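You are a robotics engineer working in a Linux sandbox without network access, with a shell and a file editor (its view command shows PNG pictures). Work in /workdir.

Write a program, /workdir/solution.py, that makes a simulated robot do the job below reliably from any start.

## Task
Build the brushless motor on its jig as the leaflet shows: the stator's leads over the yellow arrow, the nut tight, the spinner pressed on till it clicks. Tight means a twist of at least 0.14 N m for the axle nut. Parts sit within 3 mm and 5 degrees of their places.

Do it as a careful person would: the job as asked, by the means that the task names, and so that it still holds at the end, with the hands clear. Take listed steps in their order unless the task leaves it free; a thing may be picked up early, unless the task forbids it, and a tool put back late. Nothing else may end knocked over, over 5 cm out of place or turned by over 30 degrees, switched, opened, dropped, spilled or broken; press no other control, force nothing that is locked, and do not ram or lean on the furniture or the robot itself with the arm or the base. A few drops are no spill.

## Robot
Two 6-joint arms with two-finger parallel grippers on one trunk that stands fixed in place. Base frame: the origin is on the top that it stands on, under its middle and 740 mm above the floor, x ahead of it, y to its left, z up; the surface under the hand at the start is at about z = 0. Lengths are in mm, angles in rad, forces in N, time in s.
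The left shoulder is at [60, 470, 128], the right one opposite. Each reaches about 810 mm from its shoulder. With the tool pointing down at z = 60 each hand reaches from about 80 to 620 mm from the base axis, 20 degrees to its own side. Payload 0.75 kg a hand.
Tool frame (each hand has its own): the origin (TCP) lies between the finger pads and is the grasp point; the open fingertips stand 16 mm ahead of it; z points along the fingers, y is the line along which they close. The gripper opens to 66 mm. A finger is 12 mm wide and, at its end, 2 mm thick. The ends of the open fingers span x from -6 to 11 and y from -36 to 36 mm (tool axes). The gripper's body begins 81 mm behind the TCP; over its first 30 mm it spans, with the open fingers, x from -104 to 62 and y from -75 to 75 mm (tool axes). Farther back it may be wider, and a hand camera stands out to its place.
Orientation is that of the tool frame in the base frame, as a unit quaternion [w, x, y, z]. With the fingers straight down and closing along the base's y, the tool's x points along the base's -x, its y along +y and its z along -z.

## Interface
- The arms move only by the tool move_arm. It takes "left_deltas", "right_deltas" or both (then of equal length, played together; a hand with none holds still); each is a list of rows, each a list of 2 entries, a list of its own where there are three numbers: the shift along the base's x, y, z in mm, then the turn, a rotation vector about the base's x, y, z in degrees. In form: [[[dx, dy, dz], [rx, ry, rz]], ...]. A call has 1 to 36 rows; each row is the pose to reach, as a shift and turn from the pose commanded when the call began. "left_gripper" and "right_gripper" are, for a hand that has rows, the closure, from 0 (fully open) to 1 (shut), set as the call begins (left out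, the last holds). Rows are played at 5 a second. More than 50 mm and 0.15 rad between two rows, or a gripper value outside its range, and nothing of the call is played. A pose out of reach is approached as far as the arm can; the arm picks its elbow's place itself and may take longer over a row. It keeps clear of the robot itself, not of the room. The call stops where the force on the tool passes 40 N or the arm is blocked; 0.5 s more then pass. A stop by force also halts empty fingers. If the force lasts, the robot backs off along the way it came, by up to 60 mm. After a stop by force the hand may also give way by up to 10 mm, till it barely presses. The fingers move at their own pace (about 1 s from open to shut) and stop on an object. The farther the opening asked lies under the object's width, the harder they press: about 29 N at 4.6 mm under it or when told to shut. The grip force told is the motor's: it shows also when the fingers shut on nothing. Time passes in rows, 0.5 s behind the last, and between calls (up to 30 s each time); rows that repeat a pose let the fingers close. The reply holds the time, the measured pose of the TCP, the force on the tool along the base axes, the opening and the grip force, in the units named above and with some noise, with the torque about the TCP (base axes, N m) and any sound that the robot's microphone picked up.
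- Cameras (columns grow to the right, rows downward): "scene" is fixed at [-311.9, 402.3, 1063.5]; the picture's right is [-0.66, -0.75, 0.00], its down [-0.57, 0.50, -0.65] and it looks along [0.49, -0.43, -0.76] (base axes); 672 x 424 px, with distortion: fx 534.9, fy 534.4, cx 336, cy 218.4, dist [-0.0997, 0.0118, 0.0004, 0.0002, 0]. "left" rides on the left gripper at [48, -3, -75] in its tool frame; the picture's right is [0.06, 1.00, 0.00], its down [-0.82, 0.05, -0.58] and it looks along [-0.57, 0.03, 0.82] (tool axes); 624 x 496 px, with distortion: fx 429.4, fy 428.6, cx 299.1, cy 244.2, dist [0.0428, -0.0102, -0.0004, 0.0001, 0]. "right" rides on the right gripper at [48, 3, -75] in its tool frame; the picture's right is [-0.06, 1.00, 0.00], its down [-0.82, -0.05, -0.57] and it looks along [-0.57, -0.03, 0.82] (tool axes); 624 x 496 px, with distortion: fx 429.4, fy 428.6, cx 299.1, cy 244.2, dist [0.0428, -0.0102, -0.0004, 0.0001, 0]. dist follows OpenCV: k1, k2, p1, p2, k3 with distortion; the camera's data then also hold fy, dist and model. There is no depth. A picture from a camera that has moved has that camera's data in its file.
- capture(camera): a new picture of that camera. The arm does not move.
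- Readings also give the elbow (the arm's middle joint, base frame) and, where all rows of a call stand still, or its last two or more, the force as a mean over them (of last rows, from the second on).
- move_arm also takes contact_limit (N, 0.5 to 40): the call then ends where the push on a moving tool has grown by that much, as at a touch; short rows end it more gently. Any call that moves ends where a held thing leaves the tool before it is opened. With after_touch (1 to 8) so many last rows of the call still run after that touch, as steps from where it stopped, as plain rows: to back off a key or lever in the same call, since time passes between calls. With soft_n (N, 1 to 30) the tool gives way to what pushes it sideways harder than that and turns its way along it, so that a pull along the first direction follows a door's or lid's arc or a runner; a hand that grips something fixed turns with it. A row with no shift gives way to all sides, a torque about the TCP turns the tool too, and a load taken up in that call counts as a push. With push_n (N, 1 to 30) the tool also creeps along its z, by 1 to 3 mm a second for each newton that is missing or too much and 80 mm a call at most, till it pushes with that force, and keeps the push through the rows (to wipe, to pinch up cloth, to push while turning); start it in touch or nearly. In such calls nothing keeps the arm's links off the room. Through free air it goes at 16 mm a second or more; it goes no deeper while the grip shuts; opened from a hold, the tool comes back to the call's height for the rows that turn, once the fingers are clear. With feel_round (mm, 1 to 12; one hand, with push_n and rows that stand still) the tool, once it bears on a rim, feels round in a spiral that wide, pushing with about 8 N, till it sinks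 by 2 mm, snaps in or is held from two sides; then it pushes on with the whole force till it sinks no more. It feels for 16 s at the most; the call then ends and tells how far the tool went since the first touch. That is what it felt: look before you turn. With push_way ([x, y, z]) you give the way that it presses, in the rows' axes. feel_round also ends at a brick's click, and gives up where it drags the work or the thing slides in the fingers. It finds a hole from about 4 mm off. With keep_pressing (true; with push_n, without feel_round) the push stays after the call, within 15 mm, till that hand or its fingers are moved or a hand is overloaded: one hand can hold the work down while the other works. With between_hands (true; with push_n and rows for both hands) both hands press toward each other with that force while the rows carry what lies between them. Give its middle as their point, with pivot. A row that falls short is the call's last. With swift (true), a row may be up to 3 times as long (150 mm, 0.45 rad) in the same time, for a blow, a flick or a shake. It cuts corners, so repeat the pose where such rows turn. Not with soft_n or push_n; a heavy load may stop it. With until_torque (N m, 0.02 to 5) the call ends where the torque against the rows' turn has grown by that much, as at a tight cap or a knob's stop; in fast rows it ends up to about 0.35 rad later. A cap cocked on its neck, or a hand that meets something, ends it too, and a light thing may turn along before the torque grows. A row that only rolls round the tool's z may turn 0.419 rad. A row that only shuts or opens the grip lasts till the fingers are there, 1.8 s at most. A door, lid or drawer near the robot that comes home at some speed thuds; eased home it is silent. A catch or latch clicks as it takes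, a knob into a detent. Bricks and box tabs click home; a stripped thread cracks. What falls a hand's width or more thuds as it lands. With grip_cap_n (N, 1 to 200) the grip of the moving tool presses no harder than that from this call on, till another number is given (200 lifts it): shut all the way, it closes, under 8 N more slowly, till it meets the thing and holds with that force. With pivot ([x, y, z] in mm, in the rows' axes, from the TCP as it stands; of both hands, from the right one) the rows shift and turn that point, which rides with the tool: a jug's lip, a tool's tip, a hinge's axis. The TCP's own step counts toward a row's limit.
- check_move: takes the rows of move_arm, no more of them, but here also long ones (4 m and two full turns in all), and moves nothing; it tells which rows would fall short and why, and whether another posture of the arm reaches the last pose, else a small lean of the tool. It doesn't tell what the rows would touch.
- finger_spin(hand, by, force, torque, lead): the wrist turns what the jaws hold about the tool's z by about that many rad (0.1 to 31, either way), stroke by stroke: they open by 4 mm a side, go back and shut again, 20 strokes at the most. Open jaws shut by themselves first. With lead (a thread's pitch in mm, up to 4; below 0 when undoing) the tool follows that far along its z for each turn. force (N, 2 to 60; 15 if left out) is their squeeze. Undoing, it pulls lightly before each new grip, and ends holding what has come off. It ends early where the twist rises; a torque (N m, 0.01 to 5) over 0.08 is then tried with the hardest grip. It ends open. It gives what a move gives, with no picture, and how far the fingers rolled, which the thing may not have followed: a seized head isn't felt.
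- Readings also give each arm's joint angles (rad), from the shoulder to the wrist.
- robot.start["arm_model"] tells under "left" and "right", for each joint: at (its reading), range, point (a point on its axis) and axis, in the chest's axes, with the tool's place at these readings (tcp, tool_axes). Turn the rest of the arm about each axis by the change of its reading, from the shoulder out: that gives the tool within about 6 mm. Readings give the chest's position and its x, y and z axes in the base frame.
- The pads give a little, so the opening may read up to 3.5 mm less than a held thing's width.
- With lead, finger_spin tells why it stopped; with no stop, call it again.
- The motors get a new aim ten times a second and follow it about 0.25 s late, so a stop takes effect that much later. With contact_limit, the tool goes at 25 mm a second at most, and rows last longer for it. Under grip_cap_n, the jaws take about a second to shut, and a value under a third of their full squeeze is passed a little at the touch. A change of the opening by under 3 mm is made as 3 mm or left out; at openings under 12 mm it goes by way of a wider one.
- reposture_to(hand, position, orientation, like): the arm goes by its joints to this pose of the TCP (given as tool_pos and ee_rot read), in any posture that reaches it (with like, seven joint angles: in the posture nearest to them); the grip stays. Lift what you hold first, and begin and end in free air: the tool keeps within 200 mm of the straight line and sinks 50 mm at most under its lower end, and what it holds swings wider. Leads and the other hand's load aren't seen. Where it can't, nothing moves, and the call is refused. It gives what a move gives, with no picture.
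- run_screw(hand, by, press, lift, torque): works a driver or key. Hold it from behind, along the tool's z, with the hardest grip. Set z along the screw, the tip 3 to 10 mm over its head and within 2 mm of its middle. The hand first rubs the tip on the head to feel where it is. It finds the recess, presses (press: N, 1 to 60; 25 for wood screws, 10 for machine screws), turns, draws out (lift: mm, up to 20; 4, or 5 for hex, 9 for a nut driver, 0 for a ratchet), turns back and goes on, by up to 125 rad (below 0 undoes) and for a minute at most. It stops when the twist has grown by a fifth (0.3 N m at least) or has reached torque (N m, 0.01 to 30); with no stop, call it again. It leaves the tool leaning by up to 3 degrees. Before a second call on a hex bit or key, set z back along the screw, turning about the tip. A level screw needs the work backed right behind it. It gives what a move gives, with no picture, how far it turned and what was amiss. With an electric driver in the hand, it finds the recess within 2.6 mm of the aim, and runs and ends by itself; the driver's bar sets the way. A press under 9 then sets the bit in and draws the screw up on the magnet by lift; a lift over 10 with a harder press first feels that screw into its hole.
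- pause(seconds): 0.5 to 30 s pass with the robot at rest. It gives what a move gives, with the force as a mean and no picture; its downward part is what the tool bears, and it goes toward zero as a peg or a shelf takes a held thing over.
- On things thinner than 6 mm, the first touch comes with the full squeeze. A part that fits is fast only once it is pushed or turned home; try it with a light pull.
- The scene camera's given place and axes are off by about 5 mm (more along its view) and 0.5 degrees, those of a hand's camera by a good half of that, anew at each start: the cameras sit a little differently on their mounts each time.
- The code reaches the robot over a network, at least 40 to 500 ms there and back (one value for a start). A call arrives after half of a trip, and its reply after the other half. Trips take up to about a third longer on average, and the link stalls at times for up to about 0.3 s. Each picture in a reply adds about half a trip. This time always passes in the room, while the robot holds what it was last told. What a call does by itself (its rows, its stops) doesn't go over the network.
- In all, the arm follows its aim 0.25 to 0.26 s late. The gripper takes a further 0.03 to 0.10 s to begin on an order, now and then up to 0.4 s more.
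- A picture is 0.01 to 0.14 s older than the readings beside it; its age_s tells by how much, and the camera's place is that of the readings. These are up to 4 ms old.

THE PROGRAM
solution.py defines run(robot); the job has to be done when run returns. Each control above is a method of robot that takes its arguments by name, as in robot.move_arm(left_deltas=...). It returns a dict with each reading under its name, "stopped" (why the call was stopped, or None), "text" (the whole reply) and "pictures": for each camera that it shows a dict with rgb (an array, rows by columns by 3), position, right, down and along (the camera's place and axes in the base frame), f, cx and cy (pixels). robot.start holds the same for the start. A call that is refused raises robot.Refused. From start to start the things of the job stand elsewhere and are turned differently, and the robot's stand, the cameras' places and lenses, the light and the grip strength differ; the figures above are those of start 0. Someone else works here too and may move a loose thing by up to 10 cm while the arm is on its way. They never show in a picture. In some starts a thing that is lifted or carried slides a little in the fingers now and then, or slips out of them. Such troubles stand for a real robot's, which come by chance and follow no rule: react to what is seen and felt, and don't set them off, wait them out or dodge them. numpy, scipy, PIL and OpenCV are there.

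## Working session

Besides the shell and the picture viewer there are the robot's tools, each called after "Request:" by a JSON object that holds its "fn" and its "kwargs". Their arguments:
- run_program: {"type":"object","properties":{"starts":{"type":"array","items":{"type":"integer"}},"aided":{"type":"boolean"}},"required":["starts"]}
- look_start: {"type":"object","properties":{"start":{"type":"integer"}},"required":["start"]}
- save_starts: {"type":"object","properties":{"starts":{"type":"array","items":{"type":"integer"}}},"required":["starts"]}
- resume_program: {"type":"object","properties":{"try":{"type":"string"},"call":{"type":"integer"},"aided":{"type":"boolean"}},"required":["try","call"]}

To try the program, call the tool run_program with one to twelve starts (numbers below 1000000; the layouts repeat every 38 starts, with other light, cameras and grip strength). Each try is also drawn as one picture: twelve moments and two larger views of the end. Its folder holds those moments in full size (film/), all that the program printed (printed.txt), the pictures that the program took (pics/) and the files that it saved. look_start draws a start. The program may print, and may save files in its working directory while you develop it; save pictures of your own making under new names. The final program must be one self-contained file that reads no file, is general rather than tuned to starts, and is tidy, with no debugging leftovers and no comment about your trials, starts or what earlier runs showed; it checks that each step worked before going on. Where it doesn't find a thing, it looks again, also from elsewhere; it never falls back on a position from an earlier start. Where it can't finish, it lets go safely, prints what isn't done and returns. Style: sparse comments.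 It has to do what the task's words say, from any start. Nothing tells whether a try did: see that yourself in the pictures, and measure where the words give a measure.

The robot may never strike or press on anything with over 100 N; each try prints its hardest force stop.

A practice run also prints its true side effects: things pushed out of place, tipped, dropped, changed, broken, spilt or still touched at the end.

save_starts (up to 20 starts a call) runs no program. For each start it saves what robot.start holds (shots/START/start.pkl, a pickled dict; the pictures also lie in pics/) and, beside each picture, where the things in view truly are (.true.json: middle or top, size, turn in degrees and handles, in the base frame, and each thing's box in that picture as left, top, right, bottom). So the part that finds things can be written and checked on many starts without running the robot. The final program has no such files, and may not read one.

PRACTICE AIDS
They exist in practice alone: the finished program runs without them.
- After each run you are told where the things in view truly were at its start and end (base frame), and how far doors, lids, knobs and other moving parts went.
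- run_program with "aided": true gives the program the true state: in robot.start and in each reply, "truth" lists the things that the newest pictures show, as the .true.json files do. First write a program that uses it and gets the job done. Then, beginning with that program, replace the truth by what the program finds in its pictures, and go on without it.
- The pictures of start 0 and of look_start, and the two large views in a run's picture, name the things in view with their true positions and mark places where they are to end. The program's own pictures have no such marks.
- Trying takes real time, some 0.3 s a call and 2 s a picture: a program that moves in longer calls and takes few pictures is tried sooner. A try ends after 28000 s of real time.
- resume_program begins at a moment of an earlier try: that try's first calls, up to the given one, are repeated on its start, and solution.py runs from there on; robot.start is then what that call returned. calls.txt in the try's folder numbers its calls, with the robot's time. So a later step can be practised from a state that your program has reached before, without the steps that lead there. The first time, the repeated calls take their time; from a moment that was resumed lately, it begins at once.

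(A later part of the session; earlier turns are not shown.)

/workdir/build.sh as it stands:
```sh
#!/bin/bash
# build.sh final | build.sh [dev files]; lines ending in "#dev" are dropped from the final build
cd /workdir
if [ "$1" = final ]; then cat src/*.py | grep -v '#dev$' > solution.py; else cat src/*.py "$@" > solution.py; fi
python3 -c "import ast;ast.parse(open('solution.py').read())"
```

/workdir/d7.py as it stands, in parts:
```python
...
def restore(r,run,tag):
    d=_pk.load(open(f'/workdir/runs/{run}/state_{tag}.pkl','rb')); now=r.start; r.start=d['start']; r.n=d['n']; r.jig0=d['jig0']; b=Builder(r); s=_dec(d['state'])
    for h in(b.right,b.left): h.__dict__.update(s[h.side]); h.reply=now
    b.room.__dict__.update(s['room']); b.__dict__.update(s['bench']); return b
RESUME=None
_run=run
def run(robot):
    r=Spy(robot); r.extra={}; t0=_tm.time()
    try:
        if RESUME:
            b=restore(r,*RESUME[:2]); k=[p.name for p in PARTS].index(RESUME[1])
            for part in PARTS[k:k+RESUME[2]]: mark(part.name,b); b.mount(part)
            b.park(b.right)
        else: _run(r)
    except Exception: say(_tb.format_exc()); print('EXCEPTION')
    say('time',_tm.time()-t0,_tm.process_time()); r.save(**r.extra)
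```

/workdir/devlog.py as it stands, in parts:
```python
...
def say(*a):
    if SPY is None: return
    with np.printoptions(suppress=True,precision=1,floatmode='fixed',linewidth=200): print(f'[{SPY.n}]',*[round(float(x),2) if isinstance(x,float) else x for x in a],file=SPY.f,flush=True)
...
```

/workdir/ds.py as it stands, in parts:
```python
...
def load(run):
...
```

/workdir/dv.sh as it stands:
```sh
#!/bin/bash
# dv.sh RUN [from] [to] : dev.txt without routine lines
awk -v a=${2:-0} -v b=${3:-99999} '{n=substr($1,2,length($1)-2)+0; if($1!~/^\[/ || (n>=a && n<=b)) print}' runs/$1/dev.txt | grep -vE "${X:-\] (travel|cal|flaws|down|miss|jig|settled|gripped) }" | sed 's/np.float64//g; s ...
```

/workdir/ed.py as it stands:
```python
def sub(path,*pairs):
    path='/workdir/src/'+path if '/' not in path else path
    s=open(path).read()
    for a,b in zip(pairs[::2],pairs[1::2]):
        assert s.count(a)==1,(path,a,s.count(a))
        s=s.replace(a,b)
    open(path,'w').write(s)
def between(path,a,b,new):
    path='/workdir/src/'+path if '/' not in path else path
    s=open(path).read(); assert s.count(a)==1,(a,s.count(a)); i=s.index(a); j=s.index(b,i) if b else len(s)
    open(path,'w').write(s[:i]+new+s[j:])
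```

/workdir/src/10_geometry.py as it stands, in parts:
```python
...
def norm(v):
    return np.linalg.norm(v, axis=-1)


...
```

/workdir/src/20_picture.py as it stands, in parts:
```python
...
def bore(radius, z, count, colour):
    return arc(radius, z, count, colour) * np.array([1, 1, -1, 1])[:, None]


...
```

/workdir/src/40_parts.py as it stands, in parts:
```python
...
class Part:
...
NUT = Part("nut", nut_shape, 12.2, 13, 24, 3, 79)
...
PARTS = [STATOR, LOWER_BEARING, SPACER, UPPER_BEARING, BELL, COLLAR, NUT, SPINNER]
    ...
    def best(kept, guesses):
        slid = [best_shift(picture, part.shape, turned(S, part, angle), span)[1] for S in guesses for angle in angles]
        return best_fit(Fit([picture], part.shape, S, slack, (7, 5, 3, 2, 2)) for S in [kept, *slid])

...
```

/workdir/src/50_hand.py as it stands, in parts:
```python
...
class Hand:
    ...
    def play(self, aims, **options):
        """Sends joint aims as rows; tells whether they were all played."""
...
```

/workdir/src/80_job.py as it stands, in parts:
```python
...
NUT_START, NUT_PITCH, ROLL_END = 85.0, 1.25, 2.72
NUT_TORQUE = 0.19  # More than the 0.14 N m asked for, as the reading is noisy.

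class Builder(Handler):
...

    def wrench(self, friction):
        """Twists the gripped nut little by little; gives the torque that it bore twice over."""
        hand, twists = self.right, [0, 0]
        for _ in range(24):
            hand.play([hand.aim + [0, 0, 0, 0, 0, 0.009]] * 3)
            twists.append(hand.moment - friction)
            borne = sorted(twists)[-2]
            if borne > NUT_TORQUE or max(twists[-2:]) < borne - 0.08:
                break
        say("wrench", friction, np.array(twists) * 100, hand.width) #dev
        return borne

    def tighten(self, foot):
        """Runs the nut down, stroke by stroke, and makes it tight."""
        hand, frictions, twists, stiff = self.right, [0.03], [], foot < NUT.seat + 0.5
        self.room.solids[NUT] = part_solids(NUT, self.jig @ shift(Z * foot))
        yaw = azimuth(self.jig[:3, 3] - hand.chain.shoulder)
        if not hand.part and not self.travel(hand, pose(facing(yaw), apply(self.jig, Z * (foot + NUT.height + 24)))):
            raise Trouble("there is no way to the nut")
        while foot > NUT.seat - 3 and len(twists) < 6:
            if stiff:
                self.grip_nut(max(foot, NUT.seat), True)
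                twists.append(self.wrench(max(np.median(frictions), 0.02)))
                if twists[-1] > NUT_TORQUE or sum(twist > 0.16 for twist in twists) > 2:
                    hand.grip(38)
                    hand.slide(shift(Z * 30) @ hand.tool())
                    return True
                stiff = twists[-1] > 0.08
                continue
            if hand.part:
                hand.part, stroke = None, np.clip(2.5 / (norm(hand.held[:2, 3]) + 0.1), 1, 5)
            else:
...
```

```bash
cd /workdir && python3 - <<'E'
from ed import *
between('src/80_job.py','    def wrench(self, friction):','    def tighten','''    def wrench(self, friction):
        """Twists the gripped nut little by little; gives the most torque that it bore.

        The fingers slide over its ridges till they lie on two flats, where they hold best.
        """
        hand, twists, borne = self.right, [0], 0
        while borne < NUT_TORQUE and len(twists) < (60 if borne > 0.07 else 28) and hand.width > NUT.waist - 1.8:
            hand.play([hand.aim + [0, 0, 0, 0, 0, 0.012]] * 3)
            twists.append(hand.moment - friction)
            borne = max(borne, np.mean(twists[-2:]))
        say("wrench", friction, (np.array(twists) * 100).round().astype(int).tolist(), hand.width) #dev
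        return borne

''')
sub('src/80_job.py','NUT_TORQUE = 0.19','NUT_TORQUE = 0.21','sum(twist > 0.16 for twist in twists) > 2','sum(twist > 0.175 for twist in twists) > 1','len(twists) < 6','len(twists) < 4')
E
grep -H "=====" runs/019_start{52,68}/dev.txt | grep nut; sed -i 's/^RESUME=None/RESUME=("019_start52","nut",1)/' d7.py; ./build.sh devlog.py d7.py; ls runs | tail -12; head -5 runs/019_start52/calls.txt
```

```text
runs/019_start52/dev.txt:[363] ===== nut
runs/019_start68/dev.txt:[567] ===== nut
018_start39
018_start42
018_start47
018_start69
019_start40
019_start50
019_start52
019_start60
019_start68
019_start70
019_start77
019_start85
1 1.1 s move_arm
2 1.3 s check_move
3 2.9 s move_arm
4 4.0 s move_arm
5 4.3 s check_move
```

```bash
cd /workdir && python3 - <<'E'
s=open('d7.py').read()
s=s.replace('''        if RESUME:
            b=restore(r,*RESUME[:2]); k=[p.name for p in PARTS].index(RESUME[1])
            for part in PARTS[k:k+RESUME[2]]:''','''        if RESUME and r.start['time']>1:
            R=min(RESUME,key=lambda R:norm(_pk.load(open(f'/workdir/runs/{R[0]}/state_{R[1]}.pkl','rb'))['state']['right']['read'][:3,3]-r.start['right_tool_pos']))
            b=restore(r,*R[:2]); k=[p.name for p in PARTS].index(R[1])
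            for part in PARTS[k:k+R[2]]:''').replace('RESUME=("019_start52","nut",1)','RESUME=[("019_start52","nut",2),("019_start68","nut",2)]')
open('d7.py','w').write(s)
E
./build.sh devlog.py d7.py; grep -n RESUME d7.py
```

```text
36:RESUME=[("019_start52","nut",2),("019_start68","nut",2)]
41:        if RESUME and r.start['time']>1:
42:            R=min(RESUME,key=lambda R:norm(_pk.load(open(f'/workdir/runs/{R[0]}/state_{R[1]}.pkl','rb'))['state']['right']['read'][:3,3]-r.start['right_tool_pos']))
```

Request:
{"fn": "resume_program", "kwargs": {"try": "019_start52", "call": 363, "aided": true}}

```text
start 52: the program ran to its end; ended at 1019 s after 279 calls; force stops 0; side effects: none; picture: runs/020_start52/film.png
truly, at the start (base frame, mm): wound stator middle [120.0, -155.0, 9.0], turned -112.0 degrees; ball bearing middle [157.0, 43.0, 23.0], turned -71.0 degrees; ball bearing middle [192.0, -56.0, 23.0], turned -71.0 degrees; brass spacer middle [282.0, -25.0, 24.0], turned -71.0 degrees; rotor bell middle [361.0, -219.0, 21.0], turned 30.0 degrees; axle collar middle [240.0, -382.0, 22.0], turned -83.0 degrees; axle nut middle [141.0, -240.0, 7.0], turned -27.0 degrees; spinner cap middle [192.0, -480.0, 20.0], turned -158.0 degrees; rotor parts board middle [300.0, -420.0, 17.0], turned -83.0 degrees; motor jig middle [230.0, -200.0, 43.0], turned -90.0 degrees; motor leaflet middle [519.0, -200.0, 133.0], turned -90.0 degrees
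truly, at the end (base frame, mm): wound stator middle [219.0, -201.0, 34.0], turned -91.0 degrees; rotor bell middle [231.0, -201.0, 50.0], turned 42.0 degrees; spinner cap middle [231.0, -201.0, 89.0], turned 20.0 degrees; rotor parts board middle [300.0, -420.0, 17.0], turned -83.0 degrees; motor leaflet middle [519.0, -200.0, 133.0], turned -90.0 degrees; motor jig middle [231.0, -201.0, 43.0], turned -91.0 degrees
```

```bash
cd /workdir; W=230 ./dv.sh 020_start52
```

```text
[363] ===== nut
[367] locate nut 40 0.98 [-0.0  0.0 -2.1  0.0  0.2 -0.0] truth [-0.3  0.1  0.1] T0/0
[367] grasps [(0.2, 0, 39), (0.2, 0, 39), (0.2, 0, 39), (0.2, 0, 39), (0.2, 0, 39), (0.2, 0, 39), (0.2, 0, 39), (0.2, 0, 39), (0.3, 0, 39), (0.3, 0, 39), (0.3, 0, 39), (0.3, 0, 39)]
[371] take nut 36 0.88 [-0.2 -0.5  0.5  0.2 -0.1  0.0] truth [-0.6 -0.4  0.6] T0/0
[373] take nut 32 0.78 [-0.0  0.2 -0.9  0.2  0.5 -0.0] truth [-0.5 -0.3 -0.3] T1/0
[378] hold nut 22.9 24 0.96 [ 0.8  1.2 -0.6 -0.2  0.1  0.0] truth [-0.7 -0.1 -0.6] T1/1
[381] hold nut 22.9 20 0.8 [ 0.0  0.1 -0.3  0.0  0.0 -0.0] truth [-0.4 -0.4  0. ] T0/1
[384] hold nut 22.9 18 0.72 [-0.1  0.1 -0.2  0.0  0.0 -0.0] truth [-0.4 -0.2 -0.9] T0/1
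[387] stroke False -0.14 0.86 84.8 0.03 [-6.0 -5.4 -0.6] 22.9 None [ -2.8   0.1 104.3]
[392] nut grip 24.1 14.5 [-0.7  0.1 -0.7  0.0 -0.4 -0.1] [3.8 5.0 0.1]
[394] stroke False -2.71 2.71 83.72 0.08 [2.2 2.8 0.5] 24.1 None [ -0.5  -0.4 104.2]
[401] nut grip 24.1 15.4 [-1.9 -0.3  0.9 -0.4 -0.5 -0.5] [-2.9 -1.0  0.7]
[403] stroke False -2.71 2.72 82.64 0.09 [-0.6 -2.0  0.0] 23.4 None [ -0.2  -2.4 100.9]
[409] nut grip 24.1 16.5 [-0.2 -0.3  0.6 -0.2 -0.3 -0.1] [-0.1  0.3 -0.1]
[411] stroke False -2.72 2.71 81.56 0.05 [-4.0 -5.0 -0.2] 24.1 None [ -0.6  -0.1 100.2]
[416] nut grip 24.1 15.4 [ 0.3 -0.3 -0.3 -0.4 -0.1 -0.1] [-1.1 -0.7 -0.1]
[418] stroke False -2.72 2.71 80.48 0.05 [-1.3 -1.6  0.6] 23.4 None [ -0.4   0.5 100.2]
[425] nut grip 24.1 16.0 [ 0.3 -0.3 -0.9 -0.5 -0.2 -0.1] [ 4.6  5.6 -0.2]
[427] stroke False -2.72 2.72 79.4 0.0 [2.3 3.3 0.0] 24.0 None [ -0.6   0.8 100.1]
[434] nut grip 24.1 14.4 [ 0.3 -0.2  0.8 -0.3 -0.1  0.0] [0.5 0.9 5.9]
[435] stroke True -2.72 -1.81 79.22 -0.13 [-1.8 -0.5 -0.2] 23.4 stopped in row 8 (right hand): the torque grew by the amount asked; the commanded pose is now the measured one [-0.4  0.1 97.3]
[442] nut grip 24.0 33.2 [ 0.0  0.2 -0.3  0.4 -0.4 -0.2] [-2.5 -3.7  4.3]
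[470] wrench 0.05 [0, 8, 4, 14, 13, 12, 13, 12, 10, 10, 6, 7, 7, 4, 2, 1, 2, -6, -5, -5, -6, 1, -1, 3, 11, 7, 14, 22, 21] 23.1
[479] inspect nut 71 0.81 [-0.4 -0.5  1.3  0.4 -0.0  0.0] truth [-0.5 -0.6  0.8] T0/0
[479] ===== spinner
[483] locate spinner 0 0.0 [0.0 0.0 0.0 0.0 0.0 0.0] truth [-60.7 316.4   9. ] T23/123
[495] find spinner [(0.55, ([ 206.0, -153.0,   15.0])), (0.54, ([ 201.0, -173.0,   53.0])), (0.45, ([ 200.0, -159.0,    4.0]))]
[549] find spinner [(0.74, ([ 188.0, -474.0,   22.0])), (0.53, ([ 206.0, -153.0,   15.0])), (0.36, ([ 382.0, -468.0,   25.0]))]
[549] found spinner 0.74 [-1.6  0.3  1.6] T124/123
[552] locate spinner 86 0.89 [-1.9 -0.4  0.1 -0.3  0.1  0.0] truth [-0.9 -0.4 -0. ] T124/123
[552] grasps []
[552] shift right False 5 []
[552] shift right True 15 [(3.8, 26, 54), (4.2, 21, 54), (4.3, 28, 54), (4.4, 34, 54), (4.6, 28, 54), (4.8, 35, 54), (4.9, 28, 54), (5.1, 41, 54), (5.1, 35, 54), (5.3, 26, 48), (5.5, 42, 54), (5.6, 21, 48)]
[552] shift left False 5 []
[552] shift left True 14 []
[557] take spinner 82 0.8 [-0.6 -0.5  1.3 -0.1  0.2  0.0] truth [-1.8 -0.2 -1.2] T123/123
[559] take spinner 90 0.85 [-0.1  0.1 -0.1 -0.2  0.5  0.0] truth [-1.6 -0.1 -1. ] T123/123
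[565] hold spinner 36.8 59 0.76 [-0.1  0.1  0.2  0.5  0.3 -0.0] truth [-2.   0.2 -0.9] T123/123
[579] locate spinner 62 0.94 [-7.5 -3.7 -4.5 -2.4 16.9 -0.0] truth [-1.3 -0.5  2.1] T90/91
[579] grasps [(5.4, 38, 54), (6.2, 30, 54), (6.2, 30, 54), (6.8, 23, 54), (6.8, 23, 54), (7.5, 25, 54), (7.6, 25, 54), (7.6, 25, 54), (7.8, 25, 54), (7.9, 15, 54), (8.6, 19, 54), (8.8, 19, 54)]
[583] take spinner 49 0.86 [-1.3  0.7 -0.1 -0.4 -2.4  0.0] truth [-0.2 -0.1 -0.1] T92/91
[585] take spinner 52 0.96 [ 0.0 -0.3  0.5 -0.1  0.8 -0.0] truth [-0.7  0.2  0.2] T92/91
[590] hold spinner 36.8 32 0.82 [-0.0 -0.8 -0.0 -0.2  0.9 -0.0] truth [-1.5  0.1 -0.2] T91/91
[594] hold spinner 36.8 36 0.9 [ 0.1  0.1 -0.4  0.4 -1.3  0.0] truth [-0.4 -0.8  1.5] T3/3
[602] hold spinner 36.8 38 0.93 [-0.0 -0.1 -0.5  0.0 -0.9  0.0] truth [-0.6 -0.7  0.2] T1/0
[605] hold spinner 36.8 36 0.88 [ 0.0  0.0  0.1  0.1  0.1 -0.0] truth [-0.8 -0.4  0.6] T1/2
[619] inspect spinner 103 0.86 [ 0.5  0.4  0.4 -0.1 -0.3 -0.0] truth [-0.1 -0.5  1. ] T0/0
[626] press -2 True [-0.7  1.0 -2.7 -0.2 -0.2 -0.0] [3.5 5.7 1.6] 24.1 
[627] press 0 True [ 0.1 -0.2 -0.3 -0.1 -0.1  0.1] [-0.8  1.2  4.9] 24.4 
[628] press 2 True [-0.6  0.5 -0.3 -0.0 -0.2  0.0] [1.7 0.0 9.9] 24.1 
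[629] press 4 True [-1.8  0.0  0.5  0.1 -0.7 -0.1] [ 0.6  0.9 11.7] 24.8 
[630] SOUND heard snap
[630] press 6 True [-1.8 -0.2  1.7  0.1 -1.0  0.0] [ 0.1 -0.6 15.6] 25.5 snap
[639] inspect spinner 103 0.87 [ 0.3  0.2 -0.9 -0.5 -0.3  0.0] truth [-0.3  0.3  0.7] T1/0
[642] time 636.94 56.14
```

Request:
{"fn": "resume_program", "kwargs": {"try": "019_start68", "call": 567, "aided": true}}

```text
start 68: the program ran to its end; ended at 1114 s after 186 calls; force stops 0; side effects: none; picture: runs/021_start68/film.png
truly, at the start (base frame, mm): wound stator middle [429.0, 97.0, 9.0], turned 5.0 degrees; ball bearing middle [262.0, 167.0, 23.0], turned -109.0 degrees; ball bearing middle [227.0, 68.0, 23.0], turned -109.0 degrees; brass spacer middle [317.0, 36.0, 24.0], turned -109.0 degrees; rotor bell middle [198.0, -69.0, 21.0], turned -10.0 degrees; axle collar middle [295.0, -305.0, 22.0], turned -121.0 degrees; axle nut middle [305.0, -57.0, 7.0], turned -32.0 degrees; spinner cap middle [261.0, -406.0, 31.0], turned 33.0 degrees; motor jig middle [330.0, -150.0, 43.0], turned -90.0 degrees; stator parts board middle [296.0, 97.0, 17.0], turned -109.0 degrees; motor leaflet middle [564.0, -174.0, 133.0], turned -91.0 degrees; rotor parts board middle [320.0, -372.0, 17.0], turned -121.0 degrees
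truly, at the end (base frame, mm): wound stator middle [320.0, -150.0, 34.0], turned -89.0 degrees; brass spacer middle [330.0, -150.0, 56.0], turned -131.0 degrees; rotor bell middle [331.0, -149.0, 50.0], turned -25.0 degrees; axle nut middle [330.0, -150.0, 86.0], turned 119.0 degrees; spinner cap middle [331.0, -149.0, 89.0], turned -175.0 degrees; rotor parts board middle [320.0, -372.0, 17.0], turned -121.0 degrees; motor jig middle [330.0, -150.0, 43.0], turned -90.0 degrees; motor leaflet middle [569.0, -175.0, 133.0], turned -92.0 degrees; stator parts board middle [295.0, 97.0, 17.0], turned -109.0 degrees
```

```bash
cd /workdir; W=230 ./dv.sh 021_start68 | grep -E "wrench|TROUBLE|inspect|stroke|SOUND"; X='\] (cal|flaws|down|miss|jig) ' W=200 ./dv.sh 019_start68 90 345 | grep -v "hold " | head -120
```

```text
[598] stroke False -0.05 2.71 84.45 0.05 [-5.5 -5.3  6.6] 23.6 None [ -0.2   0.2 102.7]
[609] stroke False -2.72 2.72 83.37 0.02 [ 0.4 -0.4  0.3] 24.0 None [ -0.6  -1.5 102.5]
[621] stroke False -2.72 2.72 82.29 0.05 [1.0 0.4 0.6] 23.2 None [ -0.5  -1.8 100.6]
[631] stroke False -2.72 2.71 81.2 0.13 [-5.6 -8.0  0.1] 23.2 None [ -0.5  -1.6 101.8]
[642] stroke False -2.71 2.72 80.13 0.07 [-3.8 -4.3  0.2] 24.4 None [-0.7 -1.2 98.7]
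[650] stroke True -2.72 1.27 79.33 -0.14 [-1.5 -1.2  0.1] 23.2 stopped in row 32 (right hand): the torque grew by the amount asked; the commanded pose is now the measured one [-0.6 -0.5 98.2]
[681] wrench 0.05 [0, -2, 3, 4, 2, 3, 8, 0, 3, -2, 2, -2, -3, -5, -1, -3, 0, 7, 6, 10, 16, 16, 17, 30] 23.2
[690] inspect nut 71 0.79 [-0.5 -0.4  1.9  0.0 -0.2 -0.0] truth [ 0.2 -0.3  1.4] T0/0
[729] inspect spinner 114 0.93 [ 0.2  1.1  0.8  0.7 -0.4 -0.0] truth [ 1.1 -0.   1.4] T1/0
[740] SOUND heard snap
[750] inspect spinner 113 0.92 [ 0.2  0.7 -0.5  0.5 -0.4 -0.0] truth [ 0.  -0.5  1.2] T1/0
[92] travel right [ 428.3 -374.7  230.2] 6 True [ 0.3 -0.8  3.2] None
[95] travel right [ 425.0 -508.6  230.2] 5 True [-1.5  0.6 -0.2] None
[96] board 0.86009425 [(158, 0.37), (149, 0.33), (289, 0.64), (155, 0.35)]
[96] board 0.83025855 [(171, 0.45), (155, 0.4), (314, 0.81), (126, 0.32)]
[96] find stator [(0.93, ([445.0, 101.0,  11.0])), (0.22, ([414.0, 115.0,  21.0])), (0.19, ([420.0,  83.0,   7.0]))]
[96] found stator 0.93 [ 0.3 -0.8  2. ] T1/0
[96] find rotor bell [(0.89, ([214.0, -74.0,  23.0])), (0.29, ([234.0,  57.0,  11.0])), (0.25, ([ 415.0, -390.0,   14.0]))]
[96] found rotor bell 0.89 [-0.  -0.1  2.2] T0/0
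[96] find lower bearing [(0.92, ([280.0, 162.0,  24.0])), (0.92, ([245.0,  62.0,  25.0])), (0.54, ([ 309.0, -312.0,   21.0]))]
[96] found lower bearing 0.92 [1.2 0.8 0.5] T1/0
[96] find upper bearing [(0.92, ([245.0,  62.0,  25.0])), (0.54, ([ 309.0, -312.0,   21.0])), (0.25, ([435.0,  71.0,   2.0]))]
[96] found upper bearing 0.92 [ 1.2 -1.1  2.4] T2/0
[96] find collar [(0.84, ([ 309.0, -311.0,   23.0])), (0.15, ([320.0, -63.0,  11.0])), (0.09, ([408.0,  56.0,  29.0]))]
[96] found collar 0.84 [-0.7 -0.4  1.2] T0/0
[96] find spacer [(0.82, ([334.0,  30.0,  27.0])), (0.33, ([ 368.0, -497.0,   25.0])), (0.25, ([321.0, -67.0,  17.0]))]
[96] found spacer 0.82 [0.4 0.2 2.6] T0/0
[96] find nut [(0.88, ([321.0, -63.0,  10.0])), (0.52, ([359.0, 110.0,  18.0])), (0.3, ([ 432.0, -407.0,   -4.0]))]
[96] found nut 0.88 [-0.3  0.1  2.7] T0/0
[96] find spinner [(0.8, ([ 273.0, -411.0,   32.0])), (0.53, ([433.0,  88.0,  28.0])), (0.5, ([225.0,  48.0,  12.0]))]
[96] found spinner 0.8 [-1.6  0.4  0.9] T92/91
[96] ===== stator
[99] travel right [402.9  37.0  73.5] 28 True [-2.7 -0.3 -1.5] None
[100] locate stator 88 1.0 [-1.1  1.6 -2.1  0.9  1.5  0.2] truth [ 1.7  0.1 -0.4] T1/0
[100] grasps []
[100] shift right False 5 []
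[100] shift left False 5 [(1.6, 7, 61), (1.7, 8, 61), (1.8, 7, 61), (1.8, 7, 61), (1.9, 15, 61), (2.1, 8, 61), (2.1, 7, 61), (2.1, 16, 61), (2.2, 14, 61), (2.2, 8, 61), (2.6, 7, 61), (2.9, 23, 61)]
[103] travel right [ 330.0 -450.0  260.0] 26 True [-0.1 -0.9  3.8] None
[105] travel left [283.9 -11.6 248.7] 21 True [-1.6  0.9 -6.1] None
[108] travel left [254.5 -57.8 186.6] 5 True [-0.9 -0.7  2.3] None
[111] travel left [339.1 -22.3 186.6] 8 True [ 3.7 -0.6 -5.3] None
[114] travel left [292.5 -30.1 140.0] 5 True [ -2.2   3.1 -12.9] None
[117] travel left [300.8 -48.4 168.6] 2 True [ 1.7  0.0 -1.8] None
[121] travel left [453.6  95.0  57.8] 11 True [-1.3  1.8 -0.7] None
[122] take stator 86 1.0 [-5.1 -4.0 -2.6 -0.5 -0.7  0.0] truth [-2.6  5.  -2.9] T1/0
[124] take stator 80 0.99 [-0.3 -0.2  0.5 -0.0  0.0 -0.0] truth [-2.9  5.3 -2.5] T1/0
[125] settled True [-0.0 -0.6  0.3 -0.2  0.3  0.2] [ 8.1 -9.2  2.3]
[126] gripped 45.2 33.0 [ 0.2 -0.6  0.6 -0.2  0.3  0.1] [ 2.2 -3.1 -0.2]
[128] TROUBLE there is no way to take the stator down
[131] travel left [450.4  98.1  52.1] 6 True [0.3 0.7 2.0] None
[142] travel left [330.0 450.0 260.0] 22 True [-1.7  0.8  5.8] None
[145] travel right [404.3  37.6  69.3] 26 True [-3.5  1.3 -7.6] None
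[146] locate stator 88 1.0 [ 5.5  4.0  1.9 -0.4  0.4 -0.1] truth [ 1.4 -0.5 -0.6] T0/0
[146] grasps []
[146] shift right False 5 []
[146] shift left False 5 [(1.9, 15, 61), (2.3, 15, 61), (2.5, 15, 61), (2.6, 15, 61), (2.6, 15, 61), (2.7, 15, 61), (3.0, 15, 61), (3.2, 15, 61), (3.2, 23, 61), (3.3, 22, 61), (3.5, 22, 61), (3.5, 15,
[149] travel right [ 330.0 -450.0  260.0] 26 True [-0.5 -0.4  4.6] None
[152] travel left [466.7  98.7  56.5] 21 True [-1.4  1.8 -2.5] None
[153] take stator 94 0.98 [-7.7 -5.6 -3.1  0.1  1.5  0.3] truth [-4.8  6.5 -4. ] T2/0
[155] take stator 86 1.0 [ 0.2  0.1  0.7  0.2 -1.4 -0.1] truth [-4.8  6.5 -3.1] T1/0
[156] settled False [-1.4  0.9  1.1 -1.3 -0.4 -0.2] [ 14.6 -12.2  -0.3]
[156] TROUBLE the fingers met something beside the stator
[161] travel left [330.0 450.0 260.0] 21 True [-0.2 -1.3  6.9] None
[164] travel right [408.2  32.8  71.2] 26 True [-4.1  0.1 -5.7] None
[165] locate stator 88 1.0 [ 1.7 -0.1  0.2  0.1 -0.0 -0.9] truth [ 1.3 -0.1 -0.5] T1/0
[165] grasps []
[165] shift right False 5 []
[165] shift left False 5 [(3.9, 14, 61), (3.9, 16, 61), (4.1, 15, 61), (4.2, 14, 61), (4.5, 16, 61), (4.6, 16, 61), (4.6, 14, 61), (4.8, 23, 61), (5.1, 23, 61), (5.2, 22, 55), (5.4, 37, 61), (6.0, 37,
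[168] travel right [ 330.0 -450.0  260.0] 26 True [-0.3  1.2  5.0] None
[171] travel left [466.7  96.8  56.7] 21 True [ 0.5  2.2 -2.7] None
[172] take stator 94 0.98 [-7.5 -5.2 -3.2 -0.1  1.3  0.4] truth [-4.3  6.8 -3.9] T1/0
[174] take stator 85 1.0 [-0.0 -0.2  0.7  0.5 -1.4 -0.3] truth [-4.7  7.  -3. ] T1/0
[175] settled False [-2.0  2.1  1.2 -1.0 -0.1 -0.2] [ 14.1 -11.9   0.2]
[175] TROUBLE the fingers met something beside the stator
[180] travel left [330.0 450.0 260.0] 21 True [-0.3 -0.3  9.2] None
[183] travel right [408.2  31.2  71.4] 26 True [-1.5 -2.1 -6.2] None
[184] locate stator 88 1.0 [-0.2 -0.0  0.1 -0.1 -0.0 -0.7] truth [ 2.1  0.1 -0.4] T1/0
[184] grasps []
[184] shift right False 5 []
[184] shift left False 5 [(3.7, 15, 61), (3.9, 15, 61), (4.1, 15, 61), (4.8, 23, 61), (5.2, 22, 55), (5.2, 23, 61), (5.3, 22, 55), (5.4, 37, 61), (5.4, 30, 55), (6.0, 37, 61), (6.3, 37, 55), (6.7, 45,
[187] travel right [ 330.0 -450.0  260.0] 25 True [ 1.2 -1.2  4.1] None
[190] travel left [443.8 100.6  58.4] 20 True [-1.2  0.2 -2.7] None
[191] take stator 71 0.92 [-4.9 -3.7 -1.6 -0.2 -0.4 -0.1] truth [-1.9  4.7 -2. ] T1/0
[193] take stator 71 0.92 [-0.3 -0.2  0.3  0.4 -0.1  0.1] truth [-2.1  5.  -1.6] T1/0
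[198] settled True [-0.4  0.3 -0.7  0.6 -0.1  0.6] [ 2.6 -2.0  0.5]
[199] gripped 45.2 33.4 [-0.4 -0.6 -0.6  0.8 -0.2  0.7] [-1.7  1.6  0.3]
[204] travel left [139.6 115.9  54.2] 31 True [-2.5  0.6  4.3] None
[216] travel left [330.0 450.0 260.0] 29 True [1.6 1.1 1.0] None
[219] travel right [180.6  51.9  69.7] 27 True [ 0.2 -2.4 -4.8] None
[220] locate stator 80 1.0 [-5.4 -3.7  2.4 -0.6  0.2  0.0] truth [0.7 2.4 0.2] T0/0
[220] grasps [(4.8, 38, 61), (4.9, 38, 61), (5.1, 38, 61), (5.1, 38, 61), (5.5, 38, 61), (5.5, 38, 61), (6.3, 38, 55), (6.4, 38, 55), (6.6, 38, 55), (6.7, 45, 61), (7.0, 38, 55), (7.0, 45, 61)]
[223] travel right [163.6 100.3  53.1] 3 True [ 2.0 -0.8 -0.4] None
[224] take stator 0 0.0 [0.0 0.0 0.0 0.0 0.0 0.0] truth [74.7  9.4  0.2] T0/0
[224] TROUBLE the stator is not where it was
[229] travel right [185.4  55.2  72.0] 3 True [-0.9  1.2 -1.3] None
[230] locate stator 0 0.0 [0.0 0.0 0.0 0.0 0.0 0.0] truth [74.7  9.4  0.2] T0/0
[232] travel right [192.4 -54.3 202.8] 9 True [1.7 0.5 2.8] None
[235] travel right [193.4  66.6 202.8] 6 True [-1.4  1.0  4.7] None
[238] travel right [310.5  19.4 167.8] 5 True [ 1.7 -4.1 -4.7] None
[241] travel right [263.8 -39.4 230.2] 4 True [-1.8  2.9  3.1] None
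[242] find stator [(0.92, ([ 72.0, 110.0,  12.0])), (0.3, ([ 51.0, 119.0,   1.0])), (0.24, ([46.0, 90.0, 12.0]))]
[242] found stator 0.92 [ 2.  -0.5  2.7] T1/0
[244] travel right [146.1  18.9 103.0] 8 True [ 1.0 -2.5 -1.8] None
[245] locate stator 78 1.0 [ 2.0 -3.3 -2.6 -0.6 -0.6  0.4] truth [0.2 2.6 0.1] T0/0
[245] grasps []
[245] shift right False 5 []
[245] shift left False 5 [(2.6, 30, 61), (2.8, 30, 61), (2.9, 30, 61), (3.0, 30, 61), (3.0, 30, 61), (3.2, 30, 61), (3.3, 30, 61), (4.0, 37, 61), (4.1, 38, 61), (4.2, 37, 61), (4.3, 38, 61), (4.5, 37,
[248] travel right [ 330.0 -450.0  260.0] 26 True [-0.6  0.3  3.2] None
[251] travel left [ 97.6 109.9  52.1] 22 True [-1.9  3.5 -3.0] None
[252] take stator 81 0.99 [ 5.3  1.6 -4.8  0.7  0.2 -0.0] truth [-5.1  1.2 -4.8] T0/0
[254] take stator 88 0.95 [-0.1 -0.2  1.0 -0.0  0.1 -0.0] truth [-5.   1.5 -3.7] T0/0
[256] settled True [ 0.2  0.4  0.0  0.1 -0.2 -0.5] [0.5 2.9 1.5]
[257] gripped 44.4 33.1 [ 0.5  0.6  0.7 -0.2 -0.2 -0.5] [ 0.5  0.8 -0.1]
[261] travel left [157.4  61.7  50.6] 15 True [-0.8  1.7 -2.1] None
[273] travel left [330.0 450.0 260.0] 24 True [-1.7  0.8  4.8] None
[276] travel right [181.8  19.2  85.0] 25 True [-4.9  0.5 -2.0] None
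[277] locate stator 71 0.99 [-2.2 -3.3  3.3 -0.4 -0.6 -0.5] truth [ 0.2  2.6 -0.3] T1/0
[277] grasps [(1.7, 23, 61), (1.8, 23, 61), (2.6, 30, 61), (2.8, 30, 61), (3.0, 30, 61), (3.2, 31, 61), (4.9, 31, 61), (5.3, 31, 61), (5.8, 38, 61), (5.8, 30, 61), (6.2, 38, 61), (6.3, 30, 61)]
[280] travel right [177.4  65.3  54.4] 24 True [ 0.3  0.0 -1.6] None
[281] take stator 95 0.99 [-1.1  1.2 -0.4  0.2  0.8  0.2] truth [ 0.   1.1 -0.8] T0/0
[283] take stator 100 1.0 [ 0.0 -0.0  0.5 -0.2  0.8 -0.0] truth [-0.1  1.2 -0.5] T1/0
[286] settled True [ 0.6 -0.2  0.2  0.0 -0.3 -0.4] [-0.5 -1.0 -0.5]
[287] gripped 44.8 32.6 [ 0.7 -0.3  0.3  0.0 -0.3 -0.4] [1.9 5.5 1.0]
[291] travel right [ 351.2 -151.8  121.8] 15 True [ 1.2 -0.1  1.4] None
[321] travel right [ 337.1 -192.8  109.3] 9 True [ 1.0 -0.5  3.0] None
[324] travel right [ 302.9 -203.4   88.7] 7 True [-0.6  0.6  3.8] None
[325] inspect stator 153 0.99 [-0.0 -0.4 -0.2 -0.5  0.6  0.7] truth [0.5 0.5 0.1] T1/0
[325] ===== lower bearing
[328] travel right [261.6 106.9 103.2] 19 True [-0.9  1.3 -2.9] None
[329] locate lower bearing 60 1.0 [-0.3 -0.2 -0.4  0.9  0.7  0.0] truth [2.  0.6 0.1] T0/0
[329] grasps [(2.7, 30, 41), (2.7, 30, 41), (2.7, 30, 41), (3.5, 30, 41), (3.7, 30, 41), (4.0, 38, 41), (4.0, 38, 41), (4.1, 38, 41), (4.2, 38, 41), (5.8, 45, 41), (6.5, 45, 41), (7.1, 45, 41)]
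```

```bash
cd /workdir && for spec in "68 126 128" "68 329 352" "50 195 215" "52 97 106" "40 625 720" "60 520 560" "50 383 392"; do set -- $spec; echo "## $spec"; X='\] (cal|flaws|down|miss|jig|settled|take) ' W=165 ./dv.sh 019_start$1 $2 $3; done
```

```text
## 68 126 128
[126] gripped 45.2 33.0 [ 0.2 -0.6  0.6 -0.2  0.3  0.1] [ 2.2 -3.1 -0.2]
[128] hold stator 45.2 72 1.0 [ 0.2 -0.1  0.1  0.3 -0.0  0.1] truth [-2.2  4.5 -2.7] T0/1
[128] TROUBLE there is no way to take the stator down
  File "solution.py", line 2006, in run
    else: _run(r)
          ~~~~^^^
  File "solution.py", line 1916, in run
    builder.mount(left_to_do[0])
    ~~~~~~~~~~~~~^^^^^^^^^^^^^^^
  File "solution.py", line 1899, in mount
    fast = self.tighten(NUT.seat + max(miss[2] - 1, 0)) if part is NUT else self.press_home()
           ~~~~~~~~~~~~^^^^^^^^^^^^^^^^^^^^^^^^^^^^^^^^
  File "solution.py", line 1834, in tighten
    twists.append(self.wrench(max(np.median(frictions), 0.02)))
                  ~~~~~~~~~~~^^^^^^^^^^^^^^^^^^^^^^^^^^^^^^^^^
  File "solution.py", line 1816, in wrench
    hand.play([hand.aim + [0, 0, 0, 0, 0, 0.009]] * 3)
    ~~~~~~~~~^^^^^^^^^^^^^^^^^^^^^^^^^^^^^^^^^^^^^^^^^
  File "solution.py", line 783, in play
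    self.note(self.robot.move_arm(**{self.side + "_deltas": self.rows(aims)}, **options))
              ~~~~~~~~~~~~~~~~~~~^^^^^^^^^^^^^^^^^^^^^^^^^^^^^^^^^^^^^^^^^^^^^^^^^^^^^^^
  File "solution.py", line 1936, in call
    if s.n>CAP or _tm.time()-s.t0>2400: raise RuntimeError('cap')
                                        ^^^^^^^^^^^^^^^^^^^^^^^^^
RuntimeError: cap

## 68 329 352
[329] locate lower bearing 60 1.0 [-0.3 -0.2 -0.4  0.9  0.7  0.0] truth [2.  0.6 0.1] T0/0
[329] grasps [(2.7, 30, 41), (2.7, 30, 41), (2.7, 30, 41), (3.5, 30, 41), (3.7, 30, 41), (4.0, 38, 41), (4.0, 38, 41), (4.1, 38, 41), (4.2, 38, 41), (5.8, 45, 41), (
[332] travel right [278.1 140.5  70.7] 5 True [ -0.6  -3.7 -14.3] None
[338] gripped 24.8 32.5 [ 3.3  0.5  2.8  0.7 -0.9  0.4] [2.1 9.2 2.0]
[340] hold lower bearing 24.8 52 1.0 [-0.4 -0.4  0.0 -0.0 -0.1  0.0] truth [ 1.9 -0.8  0.3] T0/1
[340] TROUBLE there is no way to take the lower bearing down
[343] travel right [ 403.5 -282.0   46.4] 23 True [2.6 0.0 7.2] None
  File "solution.py", line 2006, in run
    else: _run(r)
          ~~~~^^^
  File "solution.py", line 1916, in run
    builder.mount(left_to_do[0])
    ~~~~~~~~~~~~~^^^^^^^^^^^^^^^
  File "solution.py", line 1899, in mount
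    fast = self.tighten(NUT.seat + max(miss[2] - 1, 0)) if part is NUT else self.press_home()
           ~~~~~~~~~~~~^^^^^^^^^^^^^^^^^^^^^^^^^^^^^^^^
  File "solution.py", line 1834, in tighten
    twists.append(self.wrench(max(np.median(frictions), 0.02)))
                  ~~~~~~~~~~~^^^^^^^^^^^^^^^^^^^^^^^^^^^^^^^^^
  File "solution.py", line 1816, in wrench
    hand.play([hand.aim + [0, 0, 0, 0, 0, 0.009]] * 3)
    ~~~~~~~~~^^^^^^^^^^^^^^^^^^^^^^^^^^^^^^^^^^^^^^^^^
  File "solution.py", line 783, in play
    self.note(self.robot.move_arm(**{self.side + "_deltas": self.rows(aims)}, **options))
              ~~~~~~~~~~~~~~~~~~~^^^^^^^^^^^^^^^^^^^^^^^^^^^^^^^^^^^^^^^^^^^^^^^^^^^^^^^
  File "solution.py", line 1936, in call
    if s.n>CAP or _tm.time()-s.t0>2400: raise RuntimeError('cap')
                                        ^^^^^^^^^^^^^^^^^^^^^^^^^
RuntimeError: cap

## 50 195 215
[196] travel right [371.0 -55.4 122.3] 9 True [-1.2  0.5 -6.6] None
[197] locate spacer 41 0.87 [ 1.5 -0.4 -3.0  0.1  0.0 -0.0] truth [ 2.2 -0.6 -0.1] T0/0
[197] grasps [(0.3, 0, 31), (0.3, 0, 31), (0.3, 0, 31), (0.3, 0, 31), (0.3, 0, 31), (0.3, 0, 31), (0.3, 0, 31), (0.3, 0, 31), (0.4, 0, 31), (0.4, 7, 31), (0.4, 8, 31
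[200] travel right [399.5 -22.5  73.9] 3 True [ 1.7 -1.2 -2.2] None
[205] gripped 14.4 32.3 [ 0.7 -0.3  4.6  0.2  0.2  0.2] [5.4 6.9 0.8]
[207] hold spacer 14.4 24 1.0 [-0.4 -0.7  2.2  0.8 -0.9  0.0] truth [ 1.5 -2.   0.5] T0/1
[207] TROUBLE there is no way to take the spacer down
[210] travel right [399.5 -22.5  67.9] 1 True [ 0.2  0.1 -0.2] None
## 52 97 106
[101] gripped 45.3 33.4 [ 1.2  1.3  0.7 -0.6  0.4 -0.1] [-1.4 -4.6  0.2]
[103] hold stator 45.3 69 0.99 [ 0.9  1.0 -0.2 -0.0 -0.1 -0.6] truth [-0.6  0.2 -0.3] T1/0
[103] travel right [ 227.6 -193.5  122.7] None False [-100.1   41.2  -73.4] None
[103] TROUBLE there is no way to take the stator down
[106] travel right [ 344.6 -110.0   52.7] 17 True [ 1.3 -2.5 -1.1] None
  File "solution.py", line 2006, in run
    else: _run(r)
          ~~~~^^^
  File "solution.py", line 1916, in run
    builder.mount(left_to_do[0])
    ~~~~~~~~~~~~~^^^^^^^^^^^^^^^
  File "solution.py", line 1899, in mount
    fast = self.tighten(NUT.seat + max(miss[2] - 1, 0)) if part is NUT else self.press_home()
           ~~~~~~~~~~~~^^^^^^^^^^^^^^^^^^^^^^^^^^^^^^^^
  File "solution.py", line 1834, in tighten
    twists.append(self.wrench(max(np.median(frictions), 0.02)))
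                  ~~~~~~~~~~~^^^^^^^^^^^^^^^^^^^^^^^^^^^^^^^^^
  File "solution.py", line 1816, in wrench
    hand.play([hand.aim + [0, 0, 0, 0, 0, 0.009]] * 3)
    ~~~~~~~~~^^^^^^^^^^^^^^^^^^^^^^^^^^^^^^^^^^^^^^^^^
  File "solution.py", line 783, in play
    self.note(self.robot.move_arm(**{self.side + "_deltas": self.rows(aims)}, **options))
              ~~~~~~~~~~~~~~~~~~~^^^^^^^^^^^^^^^^^^^^^^^^^^^^^^^^^^^^^^^^^^^^^^^^^^^^^^^
  File "solution.py", line 1936, in call
    if s.n>CAP or _tm.time()-s.t0>2400: raise RuntimeError('cap')
                                        ^^^^^^^^^^^^^^^^^^^^^^^^^
RuntimeError: cap

## 40 625 720
[625] travel right [ 335.9 -178.2  162.1] 23 True [ 0.1 -1.2  1.0] None
[628] travel right [ 301.0 -193.1  141.3] 7 True [-1.0 -0.9  3.0] None
[629] inspect nut 73 0.81 [-0.3 -0.3  1.7  0.2  0.2 -0.0] truth [ 0.6 -0.4  1.2] T0/0
[629] ===== spinner
[632] travel right [ 419.7 -423.4  113.1] 10 True [ 1.1 -0.8 -1.9] None
[633] locate spinner 89 0.83 [ 1.5  0.1  0.1 -0.1 -1.5  0.0] truth [-1.  -1.  -0.2] T91/91
[633] grasps []
[633] shift right False 5 []
[633] shift right True 33 [(3.8, 1, 66), (4.0, 1, 66), (4.3, 11, 66), (4.4, 11, 66), (5.3, 1, 60), (5.5, 1, 60), (5.8, 11, 60), (5.8, 11, 60), (5.9, 11, 60), (5.9, 1
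[633] shift left False 5 []
[633] shift left True 19 []
[636] travel right [ 457.2 -417.2   53.5] 18 True [-0.4  1.0 -2.1] None
[641] gripped 49.3 32.8 [-0.3  0.7  0.4  0.2 -0.5 -0.5] [-4.4 -0.9  2.0]
[643] hold spinner 46.2 37 1.0 [ 0.7 -0.1  1.1  0.8 -8.7  0.0] truth [-2.1 -0.5  2.1] T81/83
[643] TROUBLE there is no way to take the spinner down
[646] travel right [ 456.6 -417.3   47.5] 1 True [-0.8  0.8  0.6] None
[658] travel right [ 419.9 -422.5  115.6] 15 True [-0.3 -0.3  0.4] None
[659] locate spinner 92 0.86 [ 0.5 -0.1 -0.1 -1.7  8.3 -0.0] truth [-0.5 -1.7 -1. ] T91/91
[659] grasps []
[659] shift right False 5 []
[659] shift right True 33 []
[659] shift left False 5 []
[659] shift left True 19 []
[659] TROUBLE neither hand can take the spinner where it lies
[664] travel right [ 420.3 -423.3  111.4] 2 True [-1.4 -1.2 -2.1] None
[665] locate spinner 96 0.89 [-0.2  0.0 -0.0 -0.1 -0.1 -0.0] truth [-0.6 -1.6 -0.8] T91/91
[665] grasps []
[665] shift right False 5 []
[665] shift right True 33 [(5.9, 1, 66), (6.0, 1, 66), (7.4, 1, 60), (7.5, 1, 60)]
[665] shift left False 5 []
[665] shift left True 19 []
[668] travel right [ 457.6 -416.7   52.9] 18 True [-0.0  0.3 -0.3] None
[676] gripped 49.2 32.9 [-0.1  0.7  0.2  0.1  0.0  0.3] [0.9 0.2 3.0]
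[678] hold spinner 46.0 35 1.0 [-0.5  0.3  1.1  1.2 -8.3  0.0] truth [-2.1 -0.7  1. ] T81/84
[678] TROUBLE there is no way to take the spinner down
[681] travel right [ 457.1 -416.9   46.9] 1 True [-1.3 -0.6 -0.2] None
[693] travel right [ 419.7 -422.0  115.8] 15 True [-1.4  0.6 -0.5] None
[694] locate spinner 101 0.93 [ 1.2 -0.2  3.0 -2.1  8.2 -0.0] truth [-0.7 -1.3 -1. ] T91/91
[694] grasps []
[694] shift right False 5 []
[694] shift right True 33 [(9.4, 1, 60), (9.6, 1, 60)]
[694] shift left False 5 []
[694] shift left True 19 []
[697] travel right [ 460.5 -415.4   52.7] 18 True [-0.6 -0.7 -2.4] None
[702] gripped 49.2 32.8 [-0.4 -1.6  0.3 -0.3 -0.1  0.2] [4.4 0.6 7.5]
[704] hold spinner 46.4 36 1.0 [ 1.5 -0.4 -1.2  2.1 -7.5  0.0] truth [-1.4 -0.4  1.8] T81/83
[704] TROUBLE there is no way to take the spinner down
[707] travel right [ 460.1 -415.6   46.7] 1 True [-1.0 -0.9  0.4] None
[718] travel right [ 423.3 -422.5  116.0] 15 True [ 0.1 -1.3  0.2] None
[719] locate spinner 98 0.92 [-0.1  0.6  1.3 -0.9  8.1 -0.0] truth [-1.  -0.9  0.1] T91/91
[719] grasps [(12.2, 29, 48)]
[719] shift right False 5 []
[719] shift right True 33 [(5.6, 29, 48), (6.8, 29, 48), (9.8, 1, 66), (9.9, 1, 66), (10.3, 11, 66), (10.3, 11, 66), (10.4, 11, 66), (10.4, 11, 66), (11.3, 1, 60), (
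[719] shift left False 5 []
[719] shift left True 19 []
## 60 520 560
[520] travel right [ 338.2 -206.2  169.2] 23 True [0.4 0.9 1.1] None
[523] travel right [ 299.2 -219.8  146.8] 7 True [-4.1 -1.3  3.7] None
[524] inspect nut 74 0.82 [-0.3 -0.3  1.6  0.4  0.0 -0.0] truth [0.7 0.6 1.1] T0/0
[524] ===== spinner
[527] travel right [ 435.6 -398.7  122.5] 9 True [-0.8 -1.4 -5.1] None
[528] locate spinner 51 0.67 [ 3.6  2.4  0.5  1.0 -1.5 -0.0] truth [-0.6 -0.2 -0.2] T91/91
[528] grasps []
[528] shift right False 5 []
[528] shift right True 39 [(3.6, 1, 66), (4.0, 11, 66), (4.3, 11, 66), (4.6, 1, 66), (5.1, 11, 66), (5.1, 1, 60), (5.2, 11, 66), (5.5, 11, 60), (5.8, 11, 60), (6.1, 
[528] shift left False 5 []
[528] shift left True 22 []
[531] travel right [ 478.5 -388.8   53.5] 5 True [-0.6 -0.6 -0.7] None
[536] gripped 48.8 32.3 [-0.2 -0.1  0.8 -0.5 -0.1 -0.3] [0.4 0.0 4.8]
[538] hold spinner 46.2 40 1.0 [ 1.5  1.4  0.5  7.2 -3.3  0.0] truth [-2.3 -0.2  1.6] T81/83
[538] TROUBLE there is no way to take the spinner down
[541] travel right [ 478.4 -389.1   47.5] 2 True [-0.4  1.6 -1.7] None
[552] travel right [ 437.8 -398.7  122.9] 5 True [ 1.0 -0.2 -0.2] None
[553] locate spinner 54 0.69 [-0.7 -1.3  0.8 -9.1  6.7 -0.0] truth [-0.3  0.3 -0.2] T94/91
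[553] grasps []
[553] shift right False 5 []
[553] shift right True 39 []
[553] shift left False 5 []
[553] shift left True 22 []
[553] TROUBLE neither hand can take the spinner where it lies
[558] travel right [ 438.9 -398.3  119.5] 2 True [-2.5 -2.7 -1.8] None
[559] locate spinner 52 0.68 [ 1.9  1.8  0.3  2.8 -3.2  0.0] truth [ 0.   0.3 -0.9] T91/91
[559] grasps []
[559] shift right False 5 []
[559] shift right True 39 [(5.7, 1, 66), (6.7, 1, 66), (7.1, 1, 60), (8.2, 1, 60)]
[559] shift left False 5 []
[559] shift left True 22 []
## 50 383 392
[384] travel right [ 311.5 -215.4  129.7] 7 True [-0.7  0.1  2.4] None
[385] inspect collar 55 0.93 [-0.1 -0.5  0.8  0.0  0.3  0.0] truth [ 0.8 -0.1  1.2] T0/0
[385] ===== nut
[388] travel right [ 137.8 -272.1   82.2] 23 True [-0.3  0.1  1.7] None
[389] locate nut 34 0.79 [ 4.2 -2.8  3.1  0.3 -0.2  0.0] truth [-5.8  5.  -4.3] T1/0
[389] grasps []
[389] shift right False 5 []
[389] shift left False 5 []
[389] TROUBLE neither hand can take the nut where it lies
```

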